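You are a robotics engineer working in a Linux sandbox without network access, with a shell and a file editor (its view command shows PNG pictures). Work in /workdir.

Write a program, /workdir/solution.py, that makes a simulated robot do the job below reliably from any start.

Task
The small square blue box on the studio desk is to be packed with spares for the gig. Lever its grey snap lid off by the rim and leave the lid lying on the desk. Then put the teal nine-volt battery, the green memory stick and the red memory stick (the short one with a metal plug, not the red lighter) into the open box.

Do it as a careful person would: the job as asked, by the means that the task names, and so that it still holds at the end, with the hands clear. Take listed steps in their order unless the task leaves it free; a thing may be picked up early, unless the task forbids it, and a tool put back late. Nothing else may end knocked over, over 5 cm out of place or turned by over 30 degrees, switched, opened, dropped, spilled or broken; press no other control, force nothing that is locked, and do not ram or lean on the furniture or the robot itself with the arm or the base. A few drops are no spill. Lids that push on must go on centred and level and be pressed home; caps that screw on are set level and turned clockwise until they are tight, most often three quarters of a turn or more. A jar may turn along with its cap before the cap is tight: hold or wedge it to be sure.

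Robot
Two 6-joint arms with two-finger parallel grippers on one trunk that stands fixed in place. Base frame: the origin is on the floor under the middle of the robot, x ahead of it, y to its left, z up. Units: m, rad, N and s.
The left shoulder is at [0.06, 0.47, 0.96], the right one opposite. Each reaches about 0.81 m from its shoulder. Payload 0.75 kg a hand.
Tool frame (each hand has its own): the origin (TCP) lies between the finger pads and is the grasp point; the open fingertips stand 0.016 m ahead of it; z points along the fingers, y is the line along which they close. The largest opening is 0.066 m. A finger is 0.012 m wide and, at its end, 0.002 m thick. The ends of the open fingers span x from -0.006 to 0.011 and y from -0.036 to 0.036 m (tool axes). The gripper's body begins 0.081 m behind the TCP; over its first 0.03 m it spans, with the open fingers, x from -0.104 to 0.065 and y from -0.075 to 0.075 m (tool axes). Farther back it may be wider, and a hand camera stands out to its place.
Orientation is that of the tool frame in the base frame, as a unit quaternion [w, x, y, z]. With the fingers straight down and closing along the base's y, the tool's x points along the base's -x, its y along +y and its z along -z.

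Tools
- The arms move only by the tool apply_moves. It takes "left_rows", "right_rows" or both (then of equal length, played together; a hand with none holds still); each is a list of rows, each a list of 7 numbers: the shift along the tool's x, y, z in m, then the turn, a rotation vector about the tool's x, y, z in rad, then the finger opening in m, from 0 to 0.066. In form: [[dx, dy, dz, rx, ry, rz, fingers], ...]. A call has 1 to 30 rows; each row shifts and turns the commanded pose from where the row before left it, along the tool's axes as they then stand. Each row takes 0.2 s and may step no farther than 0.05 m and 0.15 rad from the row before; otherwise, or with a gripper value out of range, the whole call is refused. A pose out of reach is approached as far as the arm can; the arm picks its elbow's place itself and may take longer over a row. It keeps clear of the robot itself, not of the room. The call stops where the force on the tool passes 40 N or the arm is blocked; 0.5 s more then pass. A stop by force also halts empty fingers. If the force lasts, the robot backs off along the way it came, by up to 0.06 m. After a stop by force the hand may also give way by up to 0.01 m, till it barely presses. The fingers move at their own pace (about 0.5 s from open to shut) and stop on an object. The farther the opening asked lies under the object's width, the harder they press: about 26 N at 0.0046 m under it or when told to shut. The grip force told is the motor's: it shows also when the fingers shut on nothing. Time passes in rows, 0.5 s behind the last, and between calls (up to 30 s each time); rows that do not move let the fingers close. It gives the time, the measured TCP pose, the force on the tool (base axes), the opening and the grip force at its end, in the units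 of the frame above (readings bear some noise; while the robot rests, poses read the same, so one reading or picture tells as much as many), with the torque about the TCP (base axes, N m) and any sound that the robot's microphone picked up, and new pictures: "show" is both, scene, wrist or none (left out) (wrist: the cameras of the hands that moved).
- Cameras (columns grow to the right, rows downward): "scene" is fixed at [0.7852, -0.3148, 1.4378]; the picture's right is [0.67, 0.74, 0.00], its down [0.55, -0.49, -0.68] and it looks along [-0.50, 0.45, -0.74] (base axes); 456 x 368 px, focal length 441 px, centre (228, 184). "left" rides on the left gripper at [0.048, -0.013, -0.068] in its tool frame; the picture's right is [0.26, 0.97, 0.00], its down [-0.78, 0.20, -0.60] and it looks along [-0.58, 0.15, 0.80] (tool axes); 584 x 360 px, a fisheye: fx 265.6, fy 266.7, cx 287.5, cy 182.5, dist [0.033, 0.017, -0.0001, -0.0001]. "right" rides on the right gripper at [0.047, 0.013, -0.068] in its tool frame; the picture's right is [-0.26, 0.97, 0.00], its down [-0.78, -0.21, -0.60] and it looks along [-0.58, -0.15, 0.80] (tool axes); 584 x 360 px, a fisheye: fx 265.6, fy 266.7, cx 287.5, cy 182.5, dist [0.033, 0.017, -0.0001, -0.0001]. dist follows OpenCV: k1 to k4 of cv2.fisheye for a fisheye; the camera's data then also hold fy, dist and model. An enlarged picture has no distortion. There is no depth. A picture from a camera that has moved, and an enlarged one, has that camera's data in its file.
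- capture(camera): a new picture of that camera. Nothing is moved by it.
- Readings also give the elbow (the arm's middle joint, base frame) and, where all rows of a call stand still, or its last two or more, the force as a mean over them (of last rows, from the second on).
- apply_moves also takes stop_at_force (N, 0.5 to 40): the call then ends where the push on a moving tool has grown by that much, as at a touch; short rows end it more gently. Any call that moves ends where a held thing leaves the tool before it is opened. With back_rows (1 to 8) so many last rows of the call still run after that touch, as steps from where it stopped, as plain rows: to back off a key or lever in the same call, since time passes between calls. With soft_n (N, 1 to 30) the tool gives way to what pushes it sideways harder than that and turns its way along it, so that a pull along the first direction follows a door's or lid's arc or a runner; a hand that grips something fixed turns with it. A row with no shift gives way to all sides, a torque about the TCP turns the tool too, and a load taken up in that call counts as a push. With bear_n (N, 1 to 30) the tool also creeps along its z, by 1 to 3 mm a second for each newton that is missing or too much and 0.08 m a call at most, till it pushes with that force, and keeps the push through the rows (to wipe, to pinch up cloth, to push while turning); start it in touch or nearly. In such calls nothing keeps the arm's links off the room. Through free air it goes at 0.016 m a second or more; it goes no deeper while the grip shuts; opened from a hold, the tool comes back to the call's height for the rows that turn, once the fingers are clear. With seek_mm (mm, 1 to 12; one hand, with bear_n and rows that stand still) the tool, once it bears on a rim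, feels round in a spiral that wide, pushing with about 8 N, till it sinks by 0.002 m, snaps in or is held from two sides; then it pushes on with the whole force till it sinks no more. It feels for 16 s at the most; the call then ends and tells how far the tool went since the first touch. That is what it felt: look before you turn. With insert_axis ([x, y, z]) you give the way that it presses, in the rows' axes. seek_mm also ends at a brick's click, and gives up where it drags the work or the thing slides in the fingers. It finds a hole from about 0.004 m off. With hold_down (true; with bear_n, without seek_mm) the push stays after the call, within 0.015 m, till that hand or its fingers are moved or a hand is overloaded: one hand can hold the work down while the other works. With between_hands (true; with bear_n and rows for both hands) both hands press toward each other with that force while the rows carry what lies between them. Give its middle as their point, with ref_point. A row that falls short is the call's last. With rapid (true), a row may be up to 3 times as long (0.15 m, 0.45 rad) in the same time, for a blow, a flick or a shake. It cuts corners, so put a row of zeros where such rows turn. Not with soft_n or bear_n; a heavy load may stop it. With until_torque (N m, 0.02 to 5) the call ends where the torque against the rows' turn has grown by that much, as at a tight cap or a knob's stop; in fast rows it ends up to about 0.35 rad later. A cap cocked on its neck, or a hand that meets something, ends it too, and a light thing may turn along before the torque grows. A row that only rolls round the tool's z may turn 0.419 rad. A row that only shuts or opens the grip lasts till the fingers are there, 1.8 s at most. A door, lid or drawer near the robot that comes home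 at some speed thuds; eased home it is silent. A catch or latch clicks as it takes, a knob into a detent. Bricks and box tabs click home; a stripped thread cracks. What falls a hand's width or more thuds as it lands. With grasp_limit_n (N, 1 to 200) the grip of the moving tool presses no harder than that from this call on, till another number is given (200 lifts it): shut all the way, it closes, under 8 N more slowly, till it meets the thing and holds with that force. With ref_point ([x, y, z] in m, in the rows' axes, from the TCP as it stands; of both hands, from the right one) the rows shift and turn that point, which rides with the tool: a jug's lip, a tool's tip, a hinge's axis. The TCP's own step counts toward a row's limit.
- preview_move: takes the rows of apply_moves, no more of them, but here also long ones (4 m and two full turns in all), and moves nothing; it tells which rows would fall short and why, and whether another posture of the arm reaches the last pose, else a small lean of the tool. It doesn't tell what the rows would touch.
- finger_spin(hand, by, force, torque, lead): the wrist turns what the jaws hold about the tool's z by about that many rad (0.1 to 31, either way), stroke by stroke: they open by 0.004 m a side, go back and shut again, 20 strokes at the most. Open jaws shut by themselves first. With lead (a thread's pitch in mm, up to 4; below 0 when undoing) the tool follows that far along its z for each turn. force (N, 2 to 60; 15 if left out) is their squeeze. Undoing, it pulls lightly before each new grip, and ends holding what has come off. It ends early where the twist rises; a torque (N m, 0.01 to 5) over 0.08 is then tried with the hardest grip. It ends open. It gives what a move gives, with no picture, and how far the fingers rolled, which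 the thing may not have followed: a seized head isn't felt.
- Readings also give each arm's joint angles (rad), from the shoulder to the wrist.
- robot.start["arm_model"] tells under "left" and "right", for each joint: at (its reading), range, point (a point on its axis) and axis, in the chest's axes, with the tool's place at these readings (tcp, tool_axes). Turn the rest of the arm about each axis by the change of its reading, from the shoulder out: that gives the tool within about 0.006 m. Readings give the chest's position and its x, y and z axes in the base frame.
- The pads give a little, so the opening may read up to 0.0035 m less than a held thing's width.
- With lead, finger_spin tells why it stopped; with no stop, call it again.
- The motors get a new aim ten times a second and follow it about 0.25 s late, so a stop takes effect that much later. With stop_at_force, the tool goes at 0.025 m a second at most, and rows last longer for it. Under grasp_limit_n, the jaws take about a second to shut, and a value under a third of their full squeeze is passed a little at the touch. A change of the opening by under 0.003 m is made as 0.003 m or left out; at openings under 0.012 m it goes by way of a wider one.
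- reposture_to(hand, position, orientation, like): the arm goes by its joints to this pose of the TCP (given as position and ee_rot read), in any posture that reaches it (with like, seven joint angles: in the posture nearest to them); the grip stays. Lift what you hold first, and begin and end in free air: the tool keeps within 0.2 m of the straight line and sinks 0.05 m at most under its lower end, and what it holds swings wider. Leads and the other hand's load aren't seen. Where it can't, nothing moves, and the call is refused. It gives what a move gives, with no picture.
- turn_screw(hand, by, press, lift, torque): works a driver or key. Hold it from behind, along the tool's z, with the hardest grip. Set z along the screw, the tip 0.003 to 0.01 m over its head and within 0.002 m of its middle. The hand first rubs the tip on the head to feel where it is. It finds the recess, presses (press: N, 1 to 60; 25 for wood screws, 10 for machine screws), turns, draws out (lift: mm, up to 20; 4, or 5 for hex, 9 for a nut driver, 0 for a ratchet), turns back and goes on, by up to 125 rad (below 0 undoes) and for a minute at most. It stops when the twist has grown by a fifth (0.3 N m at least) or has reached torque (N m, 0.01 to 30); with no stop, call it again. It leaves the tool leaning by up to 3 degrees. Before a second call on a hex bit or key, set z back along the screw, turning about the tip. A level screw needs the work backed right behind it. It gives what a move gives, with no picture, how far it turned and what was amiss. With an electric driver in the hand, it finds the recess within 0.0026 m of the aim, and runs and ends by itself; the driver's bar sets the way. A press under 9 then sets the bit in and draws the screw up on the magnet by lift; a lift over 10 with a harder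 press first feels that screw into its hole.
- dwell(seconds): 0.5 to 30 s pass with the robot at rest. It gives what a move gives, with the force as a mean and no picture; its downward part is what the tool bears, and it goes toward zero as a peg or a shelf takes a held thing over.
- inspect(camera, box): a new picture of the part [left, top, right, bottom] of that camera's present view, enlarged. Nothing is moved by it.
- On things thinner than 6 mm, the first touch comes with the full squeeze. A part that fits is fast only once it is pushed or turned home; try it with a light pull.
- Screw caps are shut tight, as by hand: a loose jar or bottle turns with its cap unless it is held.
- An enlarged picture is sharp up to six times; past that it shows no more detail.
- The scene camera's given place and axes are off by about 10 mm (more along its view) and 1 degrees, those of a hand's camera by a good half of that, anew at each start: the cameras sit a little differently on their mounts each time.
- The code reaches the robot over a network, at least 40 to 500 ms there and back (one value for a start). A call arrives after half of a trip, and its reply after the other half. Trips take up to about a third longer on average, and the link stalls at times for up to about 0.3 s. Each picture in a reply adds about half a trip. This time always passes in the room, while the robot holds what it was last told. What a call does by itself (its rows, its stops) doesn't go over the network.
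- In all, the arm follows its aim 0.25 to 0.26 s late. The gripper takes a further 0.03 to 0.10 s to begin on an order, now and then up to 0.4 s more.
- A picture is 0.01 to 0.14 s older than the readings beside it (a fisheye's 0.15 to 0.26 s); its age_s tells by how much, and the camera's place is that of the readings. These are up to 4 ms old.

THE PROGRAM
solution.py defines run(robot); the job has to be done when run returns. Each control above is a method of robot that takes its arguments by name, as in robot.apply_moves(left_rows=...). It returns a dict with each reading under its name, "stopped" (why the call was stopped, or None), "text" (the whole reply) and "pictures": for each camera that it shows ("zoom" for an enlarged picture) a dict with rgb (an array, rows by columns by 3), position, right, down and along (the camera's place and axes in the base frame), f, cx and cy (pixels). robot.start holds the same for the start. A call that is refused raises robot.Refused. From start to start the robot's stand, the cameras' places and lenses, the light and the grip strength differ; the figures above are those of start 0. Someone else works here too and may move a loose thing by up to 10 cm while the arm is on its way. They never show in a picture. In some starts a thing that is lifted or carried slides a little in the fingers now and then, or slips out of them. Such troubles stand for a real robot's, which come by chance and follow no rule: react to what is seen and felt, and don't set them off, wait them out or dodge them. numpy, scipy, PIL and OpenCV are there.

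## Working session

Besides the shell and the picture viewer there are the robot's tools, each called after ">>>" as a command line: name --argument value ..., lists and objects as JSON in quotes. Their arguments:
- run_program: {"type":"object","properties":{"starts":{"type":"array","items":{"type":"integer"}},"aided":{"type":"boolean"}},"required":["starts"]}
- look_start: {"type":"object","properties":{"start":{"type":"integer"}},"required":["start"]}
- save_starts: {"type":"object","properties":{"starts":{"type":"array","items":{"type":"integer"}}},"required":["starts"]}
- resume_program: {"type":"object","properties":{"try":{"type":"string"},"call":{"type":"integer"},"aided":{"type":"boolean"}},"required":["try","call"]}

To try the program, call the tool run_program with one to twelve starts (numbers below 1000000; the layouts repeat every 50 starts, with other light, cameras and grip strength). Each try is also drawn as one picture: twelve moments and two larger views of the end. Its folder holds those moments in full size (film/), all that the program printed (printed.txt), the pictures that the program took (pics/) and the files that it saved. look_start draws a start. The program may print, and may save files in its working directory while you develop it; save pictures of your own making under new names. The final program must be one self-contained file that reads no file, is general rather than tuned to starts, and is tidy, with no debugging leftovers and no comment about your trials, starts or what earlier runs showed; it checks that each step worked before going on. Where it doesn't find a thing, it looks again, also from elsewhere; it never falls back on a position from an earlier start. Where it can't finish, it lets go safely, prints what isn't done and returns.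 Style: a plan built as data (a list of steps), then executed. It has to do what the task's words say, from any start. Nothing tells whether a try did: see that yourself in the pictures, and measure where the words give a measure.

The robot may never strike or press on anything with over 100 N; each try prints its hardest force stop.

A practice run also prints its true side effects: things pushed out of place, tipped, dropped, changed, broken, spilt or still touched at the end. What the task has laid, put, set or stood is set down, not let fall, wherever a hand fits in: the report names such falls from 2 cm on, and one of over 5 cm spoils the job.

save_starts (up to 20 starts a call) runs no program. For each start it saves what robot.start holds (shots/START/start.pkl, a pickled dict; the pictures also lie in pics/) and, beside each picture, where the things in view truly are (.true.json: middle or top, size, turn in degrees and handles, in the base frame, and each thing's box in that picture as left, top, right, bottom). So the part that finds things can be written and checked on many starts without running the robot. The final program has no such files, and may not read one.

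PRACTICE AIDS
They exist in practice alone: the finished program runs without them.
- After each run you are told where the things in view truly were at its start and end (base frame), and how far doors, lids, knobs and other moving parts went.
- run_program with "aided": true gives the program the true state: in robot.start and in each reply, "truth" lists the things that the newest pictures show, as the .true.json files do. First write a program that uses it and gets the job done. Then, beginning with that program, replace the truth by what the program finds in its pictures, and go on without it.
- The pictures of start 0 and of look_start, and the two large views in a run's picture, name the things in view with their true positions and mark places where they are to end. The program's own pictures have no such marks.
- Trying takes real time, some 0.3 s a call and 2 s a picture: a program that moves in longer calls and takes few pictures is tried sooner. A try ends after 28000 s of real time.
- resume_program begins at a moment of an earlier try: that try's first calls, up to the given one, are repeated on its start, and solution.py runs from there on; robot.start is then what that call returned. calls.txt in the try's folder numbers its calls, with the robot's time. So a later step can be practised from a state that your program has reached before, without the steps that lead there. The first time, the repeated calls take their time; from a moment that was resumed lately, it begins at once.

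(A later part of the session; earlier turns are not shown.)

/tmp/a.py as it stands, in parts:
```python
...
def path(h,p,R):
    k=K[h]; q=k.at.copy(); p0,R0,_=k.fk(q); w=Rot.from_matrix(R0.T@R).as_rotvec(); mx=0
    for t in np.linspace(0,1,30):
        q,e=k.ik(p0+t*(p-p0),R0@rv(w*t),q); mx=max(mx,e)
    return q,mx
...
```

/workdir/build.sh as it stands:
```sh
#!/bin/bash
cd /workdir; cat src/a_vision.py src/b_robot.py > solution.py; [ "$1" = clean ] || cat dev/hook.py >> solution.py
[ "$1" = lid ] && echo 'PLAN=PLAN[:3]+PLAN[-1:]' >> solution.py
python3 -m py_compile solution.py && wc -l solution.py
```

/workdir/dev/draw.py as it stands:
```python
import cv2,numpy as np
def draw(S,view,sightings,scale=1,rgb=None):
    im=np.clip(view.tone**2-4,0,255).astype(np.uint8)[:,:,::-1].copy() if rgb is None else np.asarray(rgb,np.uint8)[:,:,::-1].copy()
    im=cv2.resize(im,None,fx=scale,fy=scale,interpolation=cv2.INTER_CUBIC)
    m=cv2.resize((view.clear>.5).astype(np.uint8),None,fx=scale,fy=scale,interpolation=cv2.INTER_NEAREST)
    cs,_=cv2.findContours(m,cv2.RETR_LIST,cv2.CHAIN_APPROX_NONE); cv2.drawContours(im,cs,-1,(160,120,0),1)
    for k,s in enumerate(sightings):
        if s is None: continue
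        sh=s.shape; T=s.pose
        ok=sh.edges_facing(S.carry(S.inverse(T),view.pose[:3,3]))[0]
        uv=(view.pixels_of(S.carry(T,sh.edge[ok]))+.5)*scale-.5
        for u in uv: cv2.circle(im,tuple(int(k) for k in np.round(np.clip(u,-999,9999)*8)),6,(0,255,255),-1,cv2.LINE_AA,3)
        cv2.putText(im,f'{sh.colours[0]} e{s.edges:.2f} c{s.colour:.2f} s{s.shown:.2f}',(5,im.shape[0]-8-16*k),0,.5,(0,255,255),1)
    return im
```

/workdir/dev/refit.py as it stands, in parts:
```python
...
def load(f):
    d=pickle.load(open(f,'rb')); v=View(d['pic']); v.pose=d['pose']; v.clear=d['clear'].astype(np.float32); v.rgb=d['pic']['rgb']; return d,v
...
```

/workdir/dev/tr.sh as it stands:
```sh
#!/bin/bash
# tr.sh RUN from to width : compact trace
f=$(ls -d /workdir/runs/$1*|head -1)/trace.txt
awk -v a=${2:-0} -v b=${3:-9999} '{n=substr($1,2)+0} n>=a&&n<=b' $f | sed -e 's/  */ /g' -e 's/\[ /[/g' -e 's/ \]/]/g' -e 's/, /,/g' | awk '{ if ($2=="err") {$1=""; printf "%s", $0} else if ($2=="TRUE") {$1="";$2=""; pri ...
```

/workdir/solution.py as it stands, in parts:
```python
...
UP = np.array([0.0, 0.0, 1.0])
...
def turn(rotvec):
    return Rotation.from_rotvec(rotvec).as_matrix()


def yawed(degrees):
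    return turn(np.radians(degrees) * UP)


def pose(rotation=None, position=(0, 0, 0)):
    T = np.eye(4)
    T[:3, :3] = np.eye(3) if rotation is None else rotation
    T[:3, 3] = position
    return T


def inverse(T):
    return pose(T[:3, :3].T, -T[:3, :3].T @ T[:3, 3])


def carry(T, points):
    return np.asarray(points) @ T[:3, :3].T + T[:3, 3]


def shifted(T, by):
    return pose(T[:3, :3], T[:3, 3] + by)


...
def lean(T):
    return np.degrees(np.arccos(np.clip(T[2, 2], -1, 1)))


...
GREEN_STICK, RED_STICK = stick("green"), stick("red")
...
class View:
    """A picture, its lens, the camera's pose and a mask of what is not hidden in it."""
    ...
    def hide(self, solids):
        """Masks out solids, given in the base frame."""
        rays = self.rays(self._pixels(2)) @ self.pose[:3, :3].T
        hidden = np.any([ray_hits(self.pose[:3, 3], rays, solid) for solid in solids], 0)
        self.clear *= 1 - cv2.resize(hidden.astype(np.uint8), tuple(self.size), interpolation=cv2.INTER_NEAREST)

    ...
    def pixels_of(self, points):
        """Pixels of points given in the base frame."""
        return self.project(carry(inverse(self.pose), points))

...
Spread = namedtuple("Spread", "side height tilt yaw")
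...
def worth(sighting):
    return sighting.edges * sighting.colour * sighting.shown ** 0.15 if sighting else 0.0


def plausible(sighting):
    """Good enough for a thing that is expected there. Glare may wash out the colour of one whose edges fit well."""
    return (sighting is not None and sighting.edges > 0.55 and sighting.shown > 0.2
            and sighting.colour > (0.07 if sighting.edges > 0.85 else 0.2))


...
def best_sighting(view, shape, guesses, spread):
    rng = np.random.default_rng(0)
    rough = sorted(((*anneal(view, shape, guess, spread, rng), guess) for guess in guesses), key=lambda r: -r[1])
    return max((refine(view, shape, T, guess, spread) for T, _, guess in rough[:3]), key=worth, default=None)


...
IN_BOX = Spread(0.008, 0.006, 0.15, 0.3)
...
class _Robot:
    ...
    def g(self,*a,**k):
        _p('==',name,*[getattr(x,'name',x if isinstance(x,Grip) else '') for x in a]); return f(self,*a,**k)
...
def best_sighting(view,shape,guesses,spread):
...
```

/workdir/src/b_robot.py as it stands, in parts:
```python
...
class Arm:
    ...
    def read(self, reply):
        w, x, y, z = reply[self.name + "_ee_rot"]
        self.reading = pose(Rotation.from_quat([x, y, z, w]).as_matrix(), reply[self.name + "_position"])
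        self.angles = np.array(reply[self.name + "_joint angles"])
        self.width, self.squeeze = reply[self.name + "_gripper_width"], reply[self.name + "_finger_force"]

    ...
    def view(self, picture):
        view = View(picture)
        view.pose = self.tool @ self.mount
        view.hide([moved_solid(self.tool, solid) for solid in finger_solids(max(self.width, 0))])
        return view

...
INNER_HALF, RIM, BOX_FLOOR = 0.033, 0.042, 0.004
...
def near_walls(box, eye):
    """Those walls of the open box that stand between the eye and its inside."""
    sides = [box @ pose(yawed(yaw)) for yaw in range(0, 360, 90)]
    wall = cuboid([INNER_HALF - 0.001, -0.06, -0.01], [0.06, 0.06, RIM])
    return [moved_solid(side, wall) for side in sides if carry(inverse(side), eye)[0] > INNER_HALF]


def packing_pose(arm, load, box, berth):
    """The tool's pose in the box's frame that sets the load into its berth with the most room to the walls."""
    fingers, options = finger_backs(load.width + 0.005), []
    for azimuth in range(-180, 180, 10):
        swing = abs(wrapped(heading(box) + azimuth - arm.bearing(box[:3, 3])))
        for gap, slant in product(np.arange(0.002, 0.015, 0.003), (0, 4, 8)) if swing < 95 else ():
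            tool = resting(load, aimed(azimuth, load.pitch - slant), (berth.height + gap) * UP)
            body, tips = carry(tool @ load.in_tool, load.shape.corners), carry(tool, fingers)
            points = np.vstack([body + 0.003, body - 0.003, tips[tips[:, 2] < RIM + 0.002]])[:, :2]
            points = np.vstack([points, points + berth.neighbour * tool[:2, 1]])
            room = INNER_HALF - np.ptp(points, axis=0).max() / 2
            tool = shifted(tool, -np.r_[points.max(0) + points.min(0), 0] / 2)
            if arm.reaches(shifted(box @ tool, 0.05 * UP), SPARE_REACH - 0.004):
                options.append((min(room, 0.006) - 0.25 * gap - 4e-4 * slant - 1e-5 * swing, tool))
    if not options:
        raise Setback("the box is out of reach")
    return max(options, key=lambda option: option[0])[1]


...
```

```bash
cd /workdir; dev/tr.sh 086_start234 0 200 190 | grep -v -e wide -e near | sed -n '/lower_into_box/,$p' | head -150; ls runs/086_start234 | head -5; ls runs/086_start234/film
```

```text
[39] == lower_into_box left green memory stick
  T  stick [451,80,840] y-178 t6
[40] l 450,79,854 lag -0,-0,3 w16.9 f33 F25 err 2,-2,1
 v040_024 GREEN_STICK hand e0.87 c0.96 s0.99 at 450,83,836 yaw-86 lean2 d 0,1,0
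  T  stick [454,76,813] y-178 t5
[41] l 454,75,828 lag 0,-0,4 w16.9 f33 F27 err 2,-1,2
 v041_026 GREEN_STICK hand e0.87 c0.96 s0.99 at 454,79,809 yaw-86 lean3 d 0,0,0
  T  stick [451,77,801] y-179 t4
[42] l 451,76,816 lag 0,-2,6 w16.9 f34 F8 err -1,1,-0
  T  stick [450,78,787] y-179 t4
[43] l 450,77,802 lag -0,-2,7 w16.9 f33 F9 err -2,2,-0
[43] == let_go left
  T  battery [441,73,767] y39 t90 | stick [453,82,778] y150 t55
[44] l 450,77,800 lag -1,-1,5 w24.7 f0 F7
  T  battery [441,73,767] y53 t90 | stick [450,84,779] y146 t54
[45] l 450,78,840 lag -5,4,-22 w24.7 f0 F9 err 0,1,0
[45] == look_into_box left green memory stick
[46] l 453,76,873 lag -4,3,-22 w24.7 f0 F10 err 3,-2,3
[47] l 432,86,855 lag -2,3,-17 w61.9 f0 F28 err 0,-2,3
 v047_029 GREEN_STICK inbox e0.37 c0.48 s1.00 at 448,89,779 yaw85 lean15 d 8,9,-2
[48] l 458,116,849 lag -3,1,-1 w61.9 f0 F24 err -3,1,-3
 v048_031 GREEN_STICK inbox e0.62 c0.75 s0.79 at 450,80,778 yaw-83 lean1 d 9,2,-3
[49] l 402,62,848 lag -0,4,-2 w61.9 f0 F24 err -2,3,-4
 v049_033 GREEN_STICK inbox e0.45 c0.78 s0.65 at 451,95,766 yaw144 lean2 d 12,15,-15
[49] == recover
[50] l 400,63,880 lag -3,6,-23 w61.9 f0 F8 err -2,1,-0
[50] == look_into_box left green memory stick
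[51] l 427,94,849 lag -0,1,3 w61.9 f0 F8 err -3,5,-3
 v051_035 GREEN_STICK inbox e0.38 c0.83 s1.00 at 458,83,765 yaw-65 lean9 d 17,3,-15
[52] l 463,113,852 lag 1,-2,1 w61.9 f0 F25 err 4,-4,-1
 v052_037 GREEN_STICK inbox e0.55 c0.82 s0.94 at 454,82,763 yaw-84 lean1 d 12,4,-18
[53] l 405,60,851 lag 2,1,-17 w61.9 f0 F23 err 3,-2,-2
 v053_039 GREEN_STICK inbox e0.47 c0.63 s0.83 at 462,88,765 yaw-43 lean6 d 22,8,-17
[54] l 409,53,884 lag 1,1,-21 w61.9 f0 F9 err 4,-6,3
[55] l 301,296,990 lag 2,-6,-2 w61.9 f0 F15 err 1,-5,-0
[57] r 453,-90,950 lag -1,-2,3 w59.8 f0 F22 err -1,0,2
[58] r 301,-302,989 lag 2,1,-3 w59.8 f0 F14 err 1,-2,-2
[59] l 457,88,946 lag 3,-0,0 w58.8 f0 F24 err 3,-2,-2
[60] l 303,298,988 lag 4,-4,-2 w58.8 f0 F14 err 3,-2,-3
[61] r 370,-91,955 lag -0,-3,2 w59.8 f0 F19 err -1,-1,-0
[62] r 301,-302,989 lag 2,0,-3 w59.8 f0 F14 err 1,-2,-2
[63] l 373,88,953 lag 1,-1,0 w58.8 f0 F20 err 1,-2,-2
[64] l 302,296,990 lag 4,-5,-2 w58.8 f0 F14 err 2,-4,-1
[65] r 499,-90,931 lag -1,-2,3 w59.8 f0 F21 err -2,0,0
[66] r 303,-301,991 lag 2,1,-2 w59.8 f0 F14 err 3,-1,-0
[67] l 501,90,929 lag 1,0,1 w58.8 f0 F25 err -0,-1,-1
[68] l 303,296,990 lag 3,-6,-2 w58.8 f0 F14 err 3,-4,-1
[69] r 291,-92,956 lag -1,-4,3 w59.8 f0 F16 err -1,-2,1
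[70] r 300,-302,990 lag 1,-0,-2 w59.8 f0 F12 err 0,-2,-1
[71] l 293,88,954 lag 2,0,2 w58.8 f0 F18 err 2,-2,-1
[71] == recover
[71] == look_into_box left green memory stick
[72] l 434,86,852 lag 1,-2,1 w61.9 f0 F24 err 3,-3,-1
 v072_050 GREEN_STICK inbox e0.37 c0.89 s1.00 at 452,98,759 yaw123 lean4 d 11,18,-21
[73] l 459,117,852 lag -1,1,2 w61.9 f0 F24 err -0,0,-1
 v073_052 GREEN_STICK inbox e0.67 c0.77 s0.83 at 450,94,773 yaw99 lean7 d 8,16,-8
[73] == pass_over red memory stick
[73] == survey
[74] l 460,117,873 lag -4,3,-20 w61.9 f0 F10 err 1,0,2
[75] l 371,108,956 lag 1,-1,-12 w58.8 f0 F20 err -2,-0,1
[76] == pick right red memory stick Grip(angle=0,pitch=72)
[77] l 298,300,991 lag 0,-3,-2 w58.8 f0 F15 err -3,-1,1
[78] r 395,-82,902 lag 0,-4,3 w39.8 f0 F16 err -0,-0,1
[79] r 414,-86,862 lag -0,1,7 w39.8 f0 F5 err 0,-1,0
[80] r 424,-87,819 lag -3,-0,3 w39.8 f0 F16 err -2,-1,-2
[81] r 428,-79,814 lag 1,-1,5 w39.8 f0 F15 err 2,3,3
[82] r 431,-80,802 lag 1,3,8 w39.8 f0 F9 err 1,2,2
  T  stick [426,-80,787] y-90 t1
[84] r 431,-80,801 lag 1,3,8 w16.9 f33 F7
  T  stick [428,-76,819] y-90 t2
[85] r 433,-77,832 lag -4,-2,-18 w16.9 f33 F9 err 2,3,1
  T  stick [362,40,820] y-92 t1
[86] r 368,39,834 lag 2,-2,4 w16.9 f33 F26 err 3,2,3
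 v086_061 RED_STICK hand e0.88 c0.75 s0.78 at 369,38,814 yaw1 lean6 d 0,-0,1
  T  stick [363,27,774] y-93 t1
[87] r 370,26,788 lag 1,4,8 w16.9 f33 F7 err -0,0,0
  T  stick [364,26,760] y-93 t1
[88] r 371,25,774 lag 2,3,9 w16.9 f33 F6 err 1,-1,1
  T  stick [363,25,754] y-93 t1
[89] r 370,24,768 lag 4,0,10 w16.9 f33 F17 err 0,-2,1
  T  stick [365,28,754] y-93 t1
[90] r 372,26,768 lag 6,2,18 w16.9 f33 F14 err 2,0,7
[90] == let_go right
  T  stick [365,28,754] y-93 t0
[91] r 371,28,767 lag 6,4,17 w25.0 f0 F15
  T  stick [365,27,754] y-92 t0
[92] r 372,32,842 lag -1,-5,-22 w25.0 f0 F9 err 0,5,2
[92] == pick left red memory stick Grip(angle=0,pitch=88)
[93] r 373,36,885 lag -0,-3,-22 w25.0 f0 F9 err 2,4,5
[94] r 302,-299,991 lag 3,3,-0 w25.0 f0 F13 err 3,1,1
[95] l 370,29,875 lag -1,3,2 w39.8 f0 F26 err -1,1,-0
[96] l 357,30,823 lag 3,-1,7 w39.8 f0 F8 err -1,2,-2
[97] l 364,32,791 lag 1,-3,7 w39.8 f0 F5 err -0,-0,-1
[98] l 366,32,779 lag 2,-3,8 w39.8 f0 F5 err 0,-0,0
[99] l 368,33,768 lag 1,-3,9 w39.8 f0 F9 err -0,0,1
  T  stick [364,26,754] y-92 t0
[101] l 368,32,768 lag 2,-4,8 w16.9 f33 F8
  T  stick [368,24,819] y-91 t1
[102] l 371,29,833 lag -3,4,-19 w16.9 f32 F9 err 3,-3,1
[102] == lower_into_box left red memory stick
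  T  stick [426,76,848] y-178 t5
[103] l 425,77,862 lag -4,2,-16 w16.9 f33 F9 err 2,-4,7
 v103_070 RED_STICK hand e0.84 c0.93 s0.98 at 425,79,844 yaw-86 lean3 d 0,0,0
  T  stick [428,77,815] y-178 t5
[104] l 428,78,830 lag -1,1,5 w16.9 f33 F15 err 1,0,3
 v104_072 RED_STICK hand e0.85 c0.93 s0.98 at 428,79,811 yaw-88 lean3 d -0,0,-0
  T  stick [427,77,799] y-178 t5
[105] l 428,78,814 lag 1,-3,5 w16.9 f33 F9
  T  stick [427,76,799] y-178 t5
[106] l 427,76,814 lag -2,-1,1 w16.9 f33 F25
  T  stick [428,77,799] y-178 t5
[107] l 428,78,814 lag -4,2,-19 w16.9 f33 F7 err -0,1,-2
  T  battery [441,73,767] y46 t90 | stick [427,75,786] y-178 t5 | stick [461,82,773] y168 t46
[108] l 427,76,800 lag 2,-2,5 w16.9 f33 F5 err -1,-1,-2
[108] == let_go left
  T  box [439,76,771] y-88 t0 | battery [440,73,767] y37 t90 | stick [426,75,784] y-179 t0 | stick [460,82,773] y168 t47
[109] l 427,76,800 lag 2,-2,4 w24.7 f0 F6
  T  box [438,77,771] y-89 t0 | battery [439,74,767] y37 t90 | stick [425,76,784] y-179 t0 | stick [459,83,773] y165 t49
[110] l 429,74,840 lag -3,4,-21 w24.7 f0 F10 err 2,-2,-1
[110] == look_into_box left red memory stick
[111] l 430,72,872 lag -3,4,-23 w24.7 f0 F9 err 1,-1,1
[112] l 429,88,849 lag -0,-2,2 w61.9 f0 F15 err -3,1,-4
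 v112_075 RED_STICK inbox e0.81 c0.94 s1.00 at 424,80,778 yaw-88 lean1 d -12,-2,-1
[113] l 433,84,882 lag -1,1,-18 w61.9 f0 F9 err 4,-4,2
[114] l 301,297,992 lag 2,-4,0 w61.9 f0 F14 err 1,-3,2
[114] cpu 22.591064715999998
bare013.png
bare076.png
calls.txt
film
film.png
00_0s.png
01_25s.png
02_49s.png
03_79s.png
04_102s.png
05_131s.png
06_165s.png
07_211s.png
08_248s.png
09_325s.png
10_378s.png
11_454s.png
```

View /workdir/runs/086_start234/film.png

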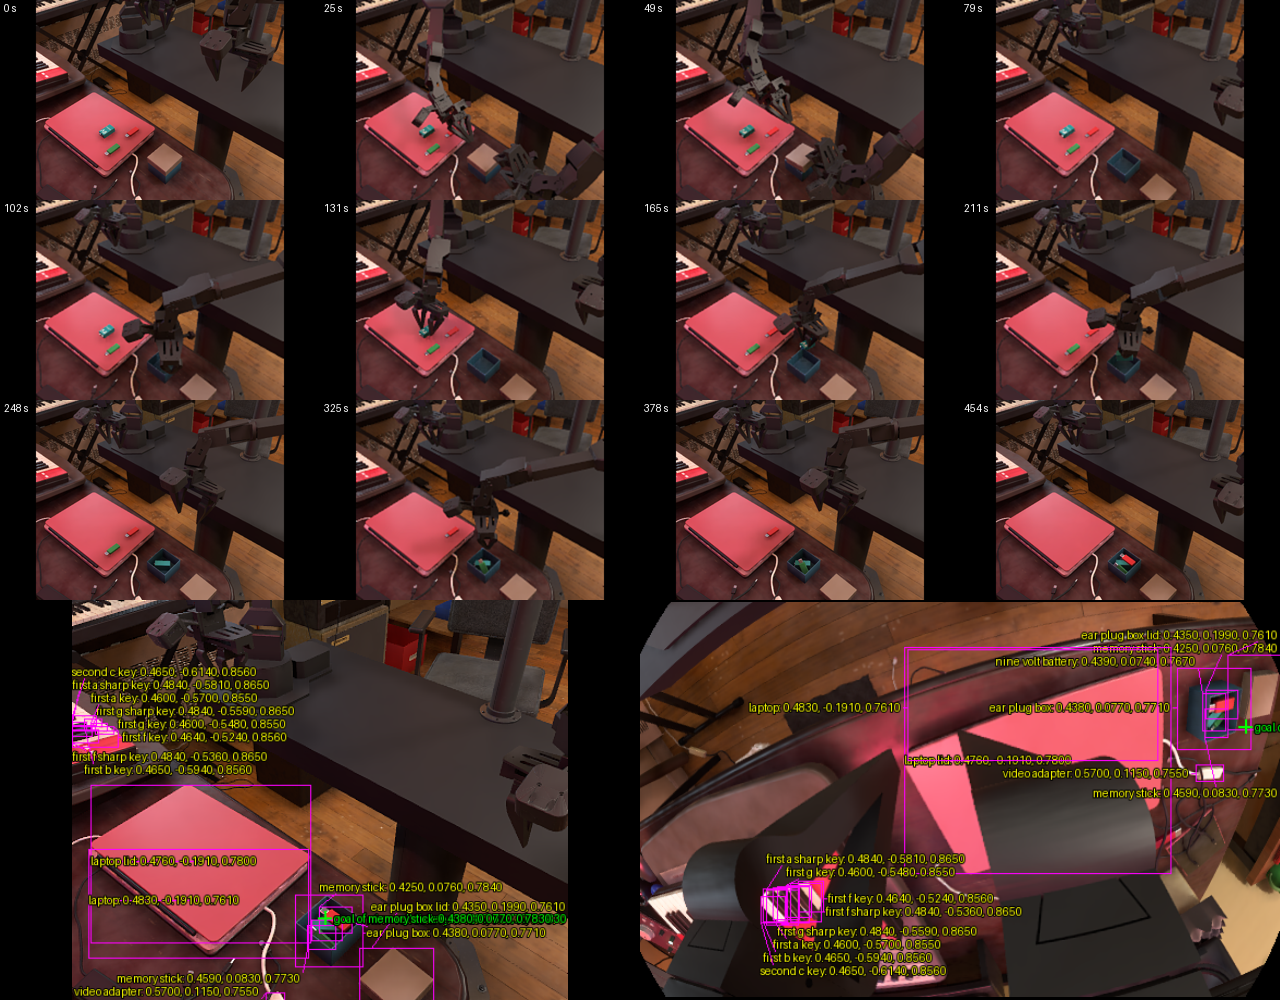

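```bash
cd /workdir && sed -n 200,482p src/a_vision.py; ls runs/086_start234 | grep -E 'v04[789]|v05[123]|v07[23]'
```

```text
def finger_solids(opening, margin=0.0015):
    solids = []
    for s in (-1, 1):
        normals = np.array([[0, -s, -FLARE_IN], [0, s, FLARE_OUT], [1, 0, FLARE_FRONT],
                            [-1, 0, FLARE_BACK], [0, 0, 1]])
        offsets = np.array([-opening / 2, opening / 2 + 0.0005, TIP_FRONT, -TIP_BACK, 0])
        near, far = sorted([s * (opening / 2 + 0.002), s * (opening / 2 + 0.036)])
        solids += [(normals, offsets + normals[:, 2] * TIP_Z + margin),
                   cuboid([-0.03, near, -0.09], [0.022, far, -0.034])]
    return solids


def finger_outline(opening, eye):
    """Points and directions along those edges of the fingertips that the hand's camera sees."""
    lines = []
    for s in (-1, 1):
        front, back = (np.array([x, opening / 2 - 0.0001, TIP_Z]) for x in (TIP_FRONT, TIP_BACK))
        outer, inner = np.array([FLARE_FRONT, FLARE_OUT, -1]), np.array([-FLARE_BACK, FLARE_IN, -1])
        ridge = front + [0, 0.0003, 0]
        own = [(ridge + 0.002 * outer, ridge + 0.025 * outer, 14)]
        if s * eye[1] < opening / 2 - 0.008:
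            own += [(0.85 * front + 0.15 * back, 0.15 * front + 0.85 * back, 8),
                    (back + 0.002 * inner, back + 0.035 * inner, 14)]
        lines += [(p * [1, s, 1], q * [1, s, 1], n) for p, q, n in own]
    return (np.vstack([np.linspace(p, q, n) for p, q, n in lines]),
            np.vstack([np.tile(unit(q - p), (n, 1)) for p, q, n in lines]))


# ---------------------------------------------------------------- pictures

class View:
    """A picture, its lens, the camera's pose and a mask of what is not hidden in it."""

    def __init__(self, picture):
        rgb = np.asarray(picture["rgb"], np.float32)
        self.size = np.array(rgb.shape[1::-1])
        self.focal = np.array([picture["f"], picture.get("fy", picture["f"])], float)
        self.centre = np.array([picture["cx"], picture["cy"]], float)
        self.fisheye = np.array(picture["dist"], float) if picture.get("model") == "fisheye" else None
        u, _, v = np.linalg.svd(np.array([picture["right"], picture["down"], picture["along"]], float).T)
        self.pose = pose(u @ v, picture["position"])
        self.tone = cv2.GaussianBlur(np.sqrt(rgb + 4), (0, 0), 0.7)
        smooth = cv2.GaussianBlur(rgb, (0, 0), 1.0)
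        r, g, b = np.log(smooth + 8).transpose(2, 0, 1)
        self.hue = (r - g, g - b, smooth.mean(2))
        self.colour = {name: suits(*self.hue).astype(np.float32) for name, suits in COLOURS.items()}
        self.clear = np.zeros(rgb.shape[:2], np.float32)
        self.clear[3:-3, 3:-3] = 1
        if self.fisheye is not None:
            self.clear *= np.linalg.norm((self._pixels(1) - self.centre) / self.focal, axis=-1) < 1.13

    def _pixels(self, stride):
        return grid(*(np.arange((stride - 1) / 2, n, stride) for n in self.size)).transpose(1, 0, 2)

    def _bent(self, angle):
        return 1 + sum(k * angle ** (2 * i + 2) for i, k in enumerate(self.fisheye) if abs(k) > 1e-3)

    def hide(self, solids):
        """Masks out solids, given in the base frame."""
        rays = self.rays(self._pixels(2)) @ self.pose[:3, :3].T
        hidden = np.any([ray_hits(self.pose[:3, 3], rays, solid) for solid in solids], 0)
        self.clear *= 1 - cv2.resize(hidden.astype(np.uint8), tuple(self.size), interpolation=cv2.INTER_NEAREST)

    def project(self, points):
        """Pixels of points given in the camera's frame."""
        if self.fisheye is None:
            return self.centre + self.focal * points[..., :2] / np.maximum(points[..., 2:], 1e-4)
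        radius = np.hypot(points[..., :1], points[..., 1:2]) + 1e-12
        angle = np.arctan2(radius, points[..., 2:])
        return self.centre + self.focal * points[..., :2] * (angle * self._bent(angle) / radius)

    def pixels_of(self, points):
        """Pixels of points given in the base frame."""
        return self.project(carry(inverse(self.pose), points))

    def rays(self, pixels):
        q = (pixels - self.centre) / self.focal
        if self.fisheye is None:
            return unit(np.concatenate([q, np.ones_like(q[..., :1])], -1))
        angle = radius = np.linalg.norm(q, axis=-1, keepdims=True) + 1e-12
        for _ in range(6):
            angle = radius / self._bent(angle)
        return np.concatenate([q / radius * np.sin(angle), np.cos(angle)], -1)

    @staticmethod
    def sample(image, pixels):
        flat = np.asarray(pixels, np.float32).reshape(-1, 2)
        padded = np.concatenate([flat, np.zeros((-len(flat) % 1024, 2), np.float32)]).reshape(-1, 1024, 2)
        values = cv2.remap(image, padded, None, cv2.INTER_LINEAR, borderMode=cv2.BORDER_REPLICATE)
        return values.reshape((-1,) + image.shape[2:])[:len(flat)].reshape(pixels.shape[:-1] + image.shape[2:])

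    def edge_pixels(self, points, ways):
        """Pixels of edge points (camera's frame), and the edges' normals in the picture."""
        pixels = self.project(points)
        along = unit(self.project(points + 1e-4 * ways) - pixels)
        return pixels, along[..., ::-1] * [-1, 1]

    def step_across(self, pixels, normals, gap):
        a, b = self.sample(self.tone, pixels + gap * normals), self.sample(self.tone, pixels - gap * normals)
        return np.linalg.norm(a - b, axis=-1)

    def nearest_edges(self, pixels, normals, reach):
        """Where the likeliest edge lies along each normal, and how strong it is."""
        s = np.arange(-reach - 1.5, reach + 1.51, 0.5)
        line = pixels[:, None] + s[None, :, None] * normals[:, None]
        along = normals[:, None, ::-1] * [1, -1]
        profile = sum(self.sample(self.tone, line + side * along) for side in (-1.5, 0, 1.5)) / 3
        slope, s = np.linalg.norm(profile[:, 4:] - profile[:, :-4], axis=2), s[2:-2]
        peak = (slope[:, 1:-1] >= slope[:, :-2]) & (slope[:, 1:-1] >= slope[:, 2:])
        best = (peak * np.sqrt(slope[:, 1:-1]) * np.exp(-0.5 * (s[1:-1] / reach) ** 2)).argmax(1) + 1
        before, at, after = (slope[np.arange(len(best)), best + k] for k in (-1, 0, 1))
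        offset = s[best] + np.clip(0.25 * (before - after) / (before - 2 * at + after - 1e-9), -0.25, 0.25)
        return pixels + offset[:, None] * normals, at * peak.any(1)


def fit_mount(shots, nominal):
    """The camera's pose on the hand, from (view, opening) pairs that show the fingertips."""
    span = np.arange(-0.017, 0.0171, 0.001)
    offsets, rotation, score = grid(span, span, span[::2]).reshape(-1, 3), nominal[:3, :3], 0
    for view, opening in shots:
        points, ways = (a[::2] for a in finger_outline(opening, nominal[:3, 3]))
        pixels, normals = view.edge_pixels((points - nominal[:3, 3] - offsets[:, None]) @ rotation, ways @ rotation)
        score = score + np.sqrt(np.minimum(view.step_across(pixels, normals, 2.0), 5)).mean(1)
    x = np.r_[offsets[np.argmax(score)], 0, 0, 0]
    for reach in (5, 3, 2, 1.5):
        mount, matches, total = nudged(nominal, x), [], 0
        for view, opening in shots:
            points, ways = finger_outline(opening, mount[:3, 3])
            pixels, normals = view.edge_pixels(carry(inverse(mount), points), ways @ mount[:3, :3])
            found, strength = view.nearest_edges(pixels, normals, reach)
            matches.append((view, *(a[strength > 0.5] for a in (points, found, normals))))
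            total += len(points)

        def misses(x):
            back = inverse(nudged(nominal, x))
            return np.concatenate([((view.project(carry(back, p)) - q) * n).sum(1) for view, p, q, n in matches]
                                  + [40 * x[3:]])

        result = least_squares(misses, x, loss="cauchy", f_scale=reach / 4, x_scale=[1e-3] * 3 + [1e-2] * 3)
        x = result.x
    return nudged(nominal, x), (abs(result.fun[:-3]) < 0.7).sum() / total


# ---------------------------------------------------------------- finding things in a picture

Sighting = namedtuple("Sighting", "shape pose edges colour shown")
Spread = namedtuple("Spread", "side height tilt yaw")
CELL = 0.007
WORK_AREA = grid(np.arange(0.2, 0.75, CELL), np.arange(-0.45, 0.45, CELL), [0.0])[:, :, 0]
IN_REACH = np.hypot(WORK_AREA[..., 0] - 0.06, abs(WORK_AREA[..., 1]) - 0.47) < 0.72


class Poses:
    """Many poses of one shape (rotations, and places of its middle), weighed against one view at once."""

    def __init__(self, view, shape, rotations, middles):
        self.view, self.shape = view, shape
        self.rotations, self.middles = view.pose[:3, :3].T @ rotations, carry(inverse(view.pose), middles)
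        self.eyes = shape.middle - (self.middles[:, None] @ self.rotations)[:, 0]

    def _turned(self, vectors):
        return vectors @ self.rotations.transpose(0, 2, 1)

    def _placed(self, points):
        return self._turned(points - self.shape.middle) + self.middles[:, None]

    def colour(self):
        """How well the faces' colours suit, and the share of the shape that is in sight."""
        view, shape = self.view, self.shape
        pixels = view.project(self._placed(shape.face))
        facing = np.maximum((unit(self.eyes[:, None] - shape.face) * shape.face_normal).sum(-1), 0)
        seen, colour = facing * view.sample(view.clear, pixels), 1.0
        for k, name in enumerate(shape.colours):
            own = shape.face_block == k
            suits = (seen[:, own] * view.sample(view.colour[name], pixels[:, own])).sum(1)
            colour = colour * ((suits + 0.1) / (seen[:, own].sum(1) + 0.2)) ** (0.3 if k else 1)
        return colour, seen.sum(1) / (facing.sum(1) + 1e-9)

    def edges(self, gap):
        """How much the picture changes across the shape's edges."""
        view, shape, some = self.view, self.shape, slice(None, None, 2)
        pixels, normals = view.edge_pixels(self._placed(shape.edge[some]), self._turned(shape.edge_way[some]))
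        facing, outline = (mask[:, some] for mask in shape.edges_facing(self.eyes))
        seen = facing * view.sample(view.clear, pixels)
        steps = np.sqrt(np.minimum(view.step_across(pixels, normals, gap) / 4, 1))
        steps = steps - 1.5 * outline * shape.overrun(view, pixels, normals, gap + 2)
        return (seen * steps).sum(1) / (seen.sum(1) + 3)


def anneal(view, shape, guess, spread, rng):
    """A rough pose near the guess, by drawing ever closer around the best poses so far."""
    middle = carry(guess, shape.middle)
    sight = middle - view.pose[:3, 3]
    sigma = np.array([spread.side, spread.side, spread.height, spread.tilt, spread.tilt, spread.yaw])
    ways = np.array([[1, 0, 0], [0, 1, 0], unit(sight) / max(abs(unit(sight)[2]), 0.4)])
    best = np.zeros((1, 6))
    for scale, count in ((1, 500), (0.5, 250), (0.3, 200), (0.15, 150), (0.08, 120)):
        x = np.vstack([best, best[rng.integers(len(best), size=count)] + scale * rng.normal(size=(count, 6))])
        d = x * sigma
        rotations = turn(d[:, 3:] * [1, 1, 0]) @ turn(d[:, 3:] * UP) @ guess[:3, :3]
        middles = middle + d[:, :3] @ ways
        gap = max(1.3, 0.6 * scale * spread.side * view.focal[0] / np.linalg.norm(sight))
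        poses = Poses(view, shape, rotations, middles)
        colour, shown = poses.colour()
        merit = (poses.edges(gap) + 0.6 * colour) * shown ** 0.15 - 0.015 * (x[:, 2:5] ** 2).sum(1)
        order = np.argsort(-merit)[:max(3, int(20 * scale))]
        best, top = x[order], order[0]
    return pose(rotations[top], middles[top] - rotations[top] @ shape.middle), merit[top]


def refine(view, shape, rough, level, spread):
    """Fits the shape's edges to the picture's; its tilt is held loosely to that of `level`."""
    centred, back = rough @ pose(None, shape.middle), inverse(view.pose)
    at = lambda x: nudged(centred, x) @ pose(None, -shape.middle)
    x, matched = np.zeros(6), np.zeros(1)
    for reach in (4, 2.5, 1.5):
        seen_as = back @ at(x)
        eye = inverse(seen_as)[:3, 3]
        points = shape.rounded_edges(eye)
        pixels, normals = view.edge_pixels(carry(seen_as, points), shape.edge_way @ seen_as[:3, :3].T)
        facing, outline = shape.edges_facing(eye)
        usable = facing & (view.sample(view.clear, pixels) > 0.99)
        if usable.sum() < 12:
            return Sighting(shape, rough, 0.0, 0.0, 0.0)
        points, normals = points[usable], normals[usable]
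        found, strength = view.nearest_edges(pixels[usable], normals, reach)
        weight = ramp(strength, 0.25, 1.0)

        def misses(x):
            T = at(x)
            off = ((view.project(carry(back @ T, points)) - found) * normals).sum(1)
            return np.r_[off * weight, 15 * x[:3], 1.2 * (T[:3, 2] - level[:3, 2]) / spread.tilt]

        result = least_squares(misses, x, loss="soft_l1", f_scale=reach / 6, x_scale=[1e-3] * 3 + [1e-2] * 3)
        x, matched = result.x, weight * (abs(result.fun[:-6]) < 0.9 * weight)
        matched = matched - outline[usable] * shape.overrun(view, pixels[usable], normals, 4)
    T = at(x)
    colour, shown = Poses(view, shape, T[None, :3, :3], carry(T, shape.middle)[None]).colour()
    return Sighting(shape, T, matched.mean(), colour[0], shown[0])


def worth(sighting):
    return sighting.edges * sighting.colour * sighting.shown ** 0.15 if sighting else 0.0


def plausible(sighting):
    """Good enough for a thing that is expected there. Glare may wash out the colour of one whose edges fit well."""
    return (sighting is not None and sighting.edges > 0.55 and sighting.shown > 0.2
            and sighting.colour > (0.07 if sighting.edges > 0.85 else 0.2))


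def convincing(sighting):
    return plausible(sighting) and worth(sighting) > 0.42 and sighting.shown > 0.3


def likely_places(view, shape, floor, count=10):
    """Poses on the level `floor` where a patch of the shape's colour and size stands out."""
    places, cells = WORK_AREA + floor * UP, shape.size[0] / CELL
    colour, shown = Poses(view, shape, np.eye(3)[None], places.reshape(-1, 3) + shape.middle).colour()
    suits = (colour * ramp(shown, 0.1, 0.5)).reshape(places.shape[:2])
    tone = (15 * view.sample(view.tone, view.pixels_of(places + 2 * shape.middle))).astype(np.uint8)
    oddness = np.linalg.norm(tone - cv2.medianBlur(tone, 2 * int(0.6 * cells) + 1).astype(float), axis=2)
    oddness = cv2.GaussianBlur(ramp(oddness, 4, 25), (0, 0), cells / 6)
    response = IN_REACH * suits * oddness * (1 + 2 * np.maximum(suits - cv2.GaussianBlur(suits, (0, 0), cells / 2), 0))
    window = np.ones((2 * int(cells / 3) + 1,) * 2, np.uint8)
    peaks = np.argwhere((response == cv2.dilate(response, window)) & (response > 0.02))
    peaks = peaks[np.argsort(-response[tuple(peaks.T)])][:count]
    return [pose(None, places[i, j]) for i, j in peaks]


def along_the_sight(view, guess):
    """The guess at several distances from the camera, since a picture tells the distance least well."""
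    return [shifted(guess, farther * unit((guess - view.pose)[:3, 3])) for farther in (0, -0.008, 0.008)]


def best_sighting(view, shape, guesses, spread):
    rng = np.random.default_rng(0)
    rough = sorted(((*anneal(view, shape, guess, spread, rng), guess) for guess in guesses), key=lambda r: -r[1])
    return max((refine(view, shape, T, guess, spread) for T, _, guess in rough[:3]), key=worth, default=None)
v047_028_OPEN_BOX.jpg
v047_028_OPEN_BOX.pkl
v047_029_GREEN_STICK.jpg
v047_029_GREEN_STICK.pkl
v048_030_OPEN_BOX.jpg
v048_030_OPEN_BOX.pkl
v048_031_GREEN_STICK.jpg
v048_031_GREEN_STICK.pkl
v049_032_OPEN_BOX.jpg
v049_032_OPEN_BOX.pkl
v049_033_GREEN_STICK.jpg
v049_033_GREEN_STICK.pkl
v051_034_OPEN_BOX.jpg
v051_034_OPEN_BOX.pkl
v051_035_GREEN_STICK.jpg
v051_035_GREEN_STICK.pkl
v052_036_OPEN_BOX.jpg
v052_036_OPEN_BOX.pkl
v052_037_GREEN_STICK.jpg
v052_037_GREEN_STICK.pkl
v053_038_OPEN_BOX.jpg
v053_038_OPEN_BOX.pkl
v053_039_GREEN_STICK.jpg
v053_039_GREEN_STICK.pkl
v072_049_OPEN_BOX.jpg
v072_049_OPEN_BOX.pkl
v072_050_GREEN_STICK.jpg
v072_050_GREEN_STICK.pkl
v073_051_OPEN_BOX.jpg
v073_051_OPEN_BOX.pkl
v073_052_GREEN_STICK.jpg
v073_052_GREEN_STICK.pkl
```

```bash
cd /workdir && ./build.sh clean && cat > dev/tipped.py <<'E'
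import sys,glob,pickle,time,numpy as np,cv2
sys.path.insert(0,'/workdir'); sys.path.insert(0,'/workdir/dev')
import solution as S
from solution import *
from draw import draw
ims=[]
for f in sorted(glob.glob('/workdir/runs/086_start234/v0[457]*GREEN_STICK.pkl')):
    d=pickle.load(open(f,'rb'))
    if d['spread']!=tuple(IN_BOX): continue
    v=View(d['pic']); v.pose=d['pose']; v.clear=d['clear'].astype(np.float32)
    g0=d['guesses'][0]; c=g0[:3,3]-0.008*UP
    out=[]
    for shape in (GREEN_STICK,RED_STICK):
        gs=[pose(g0[:3,:3]@yawed(y)@turn(t),c) for y in range(0,360,45) for t in ([0,0.7,0],[0,-0.7,0],[0.8,0,0],[-0.8,0,0])]
        t=time.time(); s=best_sighting(v,shape,gs,Spread(0.009,0.006,0.25,0.3))
        out.append(f'e{s.edges:.2f} c{s.colour:.2f} s{s.shown:.2f} lean{lean(s.pose):.0f} mid{np.round(carry(s.pose,shape.middle)*1e3)} {time.time()-t:.1f}s')
        if shape is GREEN_STICK:
            im=draw(S,v,[s],1,d['pic']['rgb']); p=v.pixels_of(c).astype(int); 
            ims.append(cv2.resize(cv2.getRectSubPix(im,(160,160),tuple(map(float,p))),(320,320)))
    print(f[-24:],*out,sep=' | ')
cv2.imwrite('/workdir/viz/tipped.png',np.vstack([np.hstack(ims[:4]),np.hstack(ims[4:8])]))
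E
python3 dev/tipped.py
```

```text
1401 solution.py
v047_029_GREEN_STICK.pkl | e0.47 c0.84 s0.79 lean52 mid[441. 103. 781.] 0.8s | e0.55 c0.41 s1.00 lean63 mid[446.  70. 794.] 0.8s
v048_031_GREEN_STICK.pkl | e0.54 c0.94 s0.92 lean53 mid[455.  76. 767.] 0.8s | e0.45 c0.15 s1.00 lean56 mid[413.  84. 772.] 0.8s
v049_033_GREEN_STICK.pkl | e0.62 c0.94 s0.80 lean55 mid[459.  87. 769.] 0.8s | e0.54 c0.46 s0.49 lean50 mid[464.  80. 776.] 0.8s
v051_035_GREEN_STICK.pkl | e0.82 c0.96 s1.00 lean58 mid[449.  90. 782.] 0.8s | e0.61 c0.40 s1.00 lean66 mid[423.  73. 766.] 0.8s
v052_037_GREEN_STICK.pkl | e0.78 c0.80 s0.85 lean44 mid[455.  77. 764.] 0.8s | e0.59 c0.04 s1.00 lean62 mid[433.  86. 778.] 0.8s
v053_039_GREEN_STICK.pkl | e0.77 c0.92 s0.98 lean56 mid[448.  89. 782.] 0.8s | e0.42 c0.26 s1.00 lean65 mid[460.  75. 771.] 0.9s
v072_050_GREEN_STICK.pkl | e0.64 c0.93 s1.00 lean46 mid[453.  88. 777.] 0.8s | e0.66 c0.44 s1.00 lean59 mid[452.  65. 784.] 0.8s
v073_052_GREEN_STICK.pkl | e0.84 c0.86 s0.88 lean45 mid[456.  77. 762.] 0.8s | e0.27 c0.16 s1.00 lean68 mid[423.  63. 750.] 0.8s
```

View /workdir/viz/tipped.png

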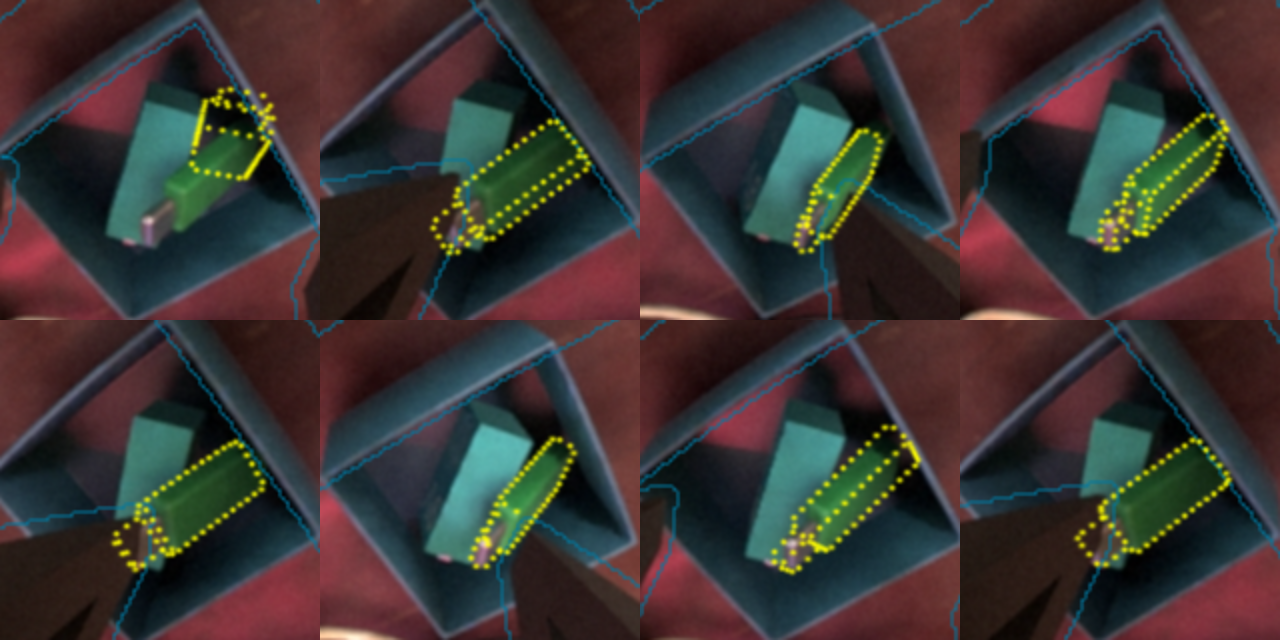

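```bash
cd /workdir && python3 - <<'E'
p='src/b_robot.py'; s=open(p).read()
s=s.replace('''def packing_pose(arm, load, box, berth):''','''def seen_inside(view, shapes, box, height):
    """One of the shapes as the view shows it inside the box, lying level at that height or else tipped; or None."""
    view.hide(near_walls(box, view.pose[:3, 3]))
    level = [box @ pose(yawed(yaw), height * UP) for yaw in range(0, 360, 45)]
    tipped = [guess @ pose(turn(0.75 * tip), -0.008 * UP) for guess in level for tip in (*np.eye(3)[:2], *-np.eye(3)[:2])]
    for guesses, tilt, least_worth in ((level, 0.15, 0.0), (tipped, 0.25, 0.55)):
        seen = max((best_sighting(view, shape, guesses, Spread(0.008, 0.006, tilt, 0.3)) for shape in shapes), key=worth)
        middle = carry(inverse(box) @ seen.pose, seen.shape.middle)
        within_walls = abs(middle[:2]).max() < INNER_HALF and -0.01 < middle[2] < RIM + 0.005
        if within_walls and plausible(seen) and seen.edges > 0.65 and worth(seen) > least_worth:
            return seen
    return None


def packing_pose(arm, load, box, berth):''')
open(p,'w').write(s)
E
./build.sh clean; cat > dev/inbox_fp.py <<'E'
import sys,glob,pickle,time,numpy as np,cv2,re
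sys.path.insert(0,'/workdir'); sys.path.insert(0,'/workdir/dev')
from solution import *
from multiprocessing import Pool
def one(f):
    d=pickle.load(open(f,'rb'))
    if d['spread']!=tuple(IN_BOX): return None
    v=View(d['pic']); v.pose=d['pose']; v.clear=d['clear'].astype(np.float32)
    g0=d['guesses'][0]
    h={'BATTERY':0.004,'GREEN_STICK':0.021,'RED_STICK':0.029}[d['shape']]
    box=shifted(g0,-h*UP); out=[]
    tests={'BATTERY':[('GREEN',GREEN_STICK,0.021),('RED',RED_STICK,0.021)],'GREEN_STICK':[('RED',RED_STICK,0.029)],'RED_STICK':[]}[d['shape']]
    for n,shape,hh in tests:
        level=[box@pose(yawed(y),hh*UP) for y in range(0,360,45)]
        tipped=[g@pose(turn(0.75*t),-0.008*UP) for g in level for t in (*np.eye(3)[:2],*-np.eye(3)[:2])]
        for kind,gs,tl in (('level',level,.15),('tipped',tipped,.25)):
            s=best_sighting(v,shape,gs,Spread(.008,.006,tl,.3)); m=carry(inverse(box)@s.pose,shape.middle)
            out.append(('false',n,kind,s.edges,s.colour,worth(s),abs(m[:2]).max()<INNER_HALF and -0.01<m[2]<RIM+0.005,f))
    if d['got']: out.append(('true',d['shape'],'level',d['got'][1],d['got'][2],d['got'][1]*d['got'][2]*d['got'][3]**.15,True,f))
    return out
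fs=[f for r in ('078','079','080') for n in ('BATTERY','GREEN_STICK','RED_STICK') for f in glob.glob(f'/workdir/runs/{r}_*/v*[0-9]_{n}.pkl')]
with Pool(4) as p: R=sum([r for r in p.map(one,fs,8) if r],[])
pickle.dump(R,open('/tmp/fp.pkl','wb'))
for key in sorted({r[:3] for r in R}):
    rs=[r for r in R if r[:3]==key and r[6]]
    acc=[r for r in rs if r[3]>.65 and r[4]>(.07 if r[3]>.85 else .2)]
    print(key,len(rs),'accepted',len(acc))
    show=sorted(acc,key=lambda r:r[5]); show=show[:6] if key[0]=='true' else show[-6:]
    for r in show: print(f'    e{r[3]:.2f} c{r[4]:.2f} w{r[5]:.2f}',r[7][14:])
E
nproc; OMP_NUM_THREADS=1 timeout 550 python3 dev/inbox_fp.py
```

```text
1415 solution.py
2
('false', 'GREEN', 'level') 62 accepted 0
('false', 'GREEN', 'tipped') 57 accepted 18
    e0.74 c0.44 w0.33 080_start227/v105_075_BATTERY.pkl
    e0.67 c0.49 w0.33 078_start118/v078_049_BATTERY.pkl
    e0.68 c0.49 w0.33 078_start103/v078_047_BATTERY.pkl
    e0.72 c0.47 w0.33 078_start109/v081_053_BATTERY.pkl
    e0.77 c0.46 w0.35 078_start130/v077_048_BATTERY.pkl
    e0.78 c0.49 w0.38 080_start223/v103_080_BATTERY.pkl
('false', 'RED', 'level') 95 accepted 0
('false', 'RED', 'tipped') 92 accepted 37
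    e0.70 c0.48 w0.34 079_start223/v233_187_GREEN_STICK.pkl
    e0.71 c0.49 w0.35 080_start232/v098_073_BATTERY.pkl
    e0.81 c0.44 w0.35 078_start107/v080_053_BATTERY.pkl
    e0.75 c0.48 w0.36 080_start229/v079_054_BATTERY.pkl
    e0.81 c0.46 w0.37 080_start223/v103_080_BATTERY.pkl
    e0.76 c0.49 w0.37 079_start223/v119_099_BATTERY.pkl
('true', 'BATTERY', 'level') 65 accepted 33
    e0.72 c0.29 w0.17 080_start234/v056_041_BATTERY.pkl
    e0.77 c0.37 w0.29 079_start224/v096_068_BATTERY.pkl
    e0.92 c0.40 w0.37 080_start223/v103_080_BATTERY.pkl
    e1.00 c0.41 w0.41 080_start229/v079_054_BATTERY.pkl
    e0.67 c0.71 w0.48 078_start107/v080_053_BATTERY.pkl
    e0.92 c0.52 w0.48 078_start105/v079_052_BATTERY.pkl
('true', 'GREEN_STICK', 'level') 45 accepted 33
    e0.75 c0.96 w0.72 078_start130/v118_074_GREEN_STICK.pkl
    e0.76 c0.96 w0.73 080_start227/v153_114_GREEN_STICK.pkl
    e0.77 c0.96 w0.74 080_start228/v083_053_GREEN_STICK.pkl
    e0.81 c0.95 w0.77 080_start233/v077_048_GREEN_STICK.pkl
    e0.83 c0.94 w0.78 080_start229/v123_080_GREEN_STICK.pkl
    e0.83 c0.95 w0.79 078_start105/v124_077_GREEN_STICK.pkl
('true', 'RED_STICK', 'level') 35 accepted 34
    e0.81 c0.52 w0.43 078_start107/v158_109_RED_STICK.pkl
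    e0.89 c0.68 w0.60 079_start219/v193_138_RED_STICK.pkl
    e0.87 c0.71 w0.61 079_start214/v102_072_RED_STICK.pkl
    e0.94 c0.65 w0.62 080_start228/v101_064_RED_STICK.pkl
    e0.85 c0.74 w0.62 079_start220/v096_062_RED_STICK.pkl
    e0.91 c0.69 w0.62 080_start233/v095_060_RED_STICK.pkl
```

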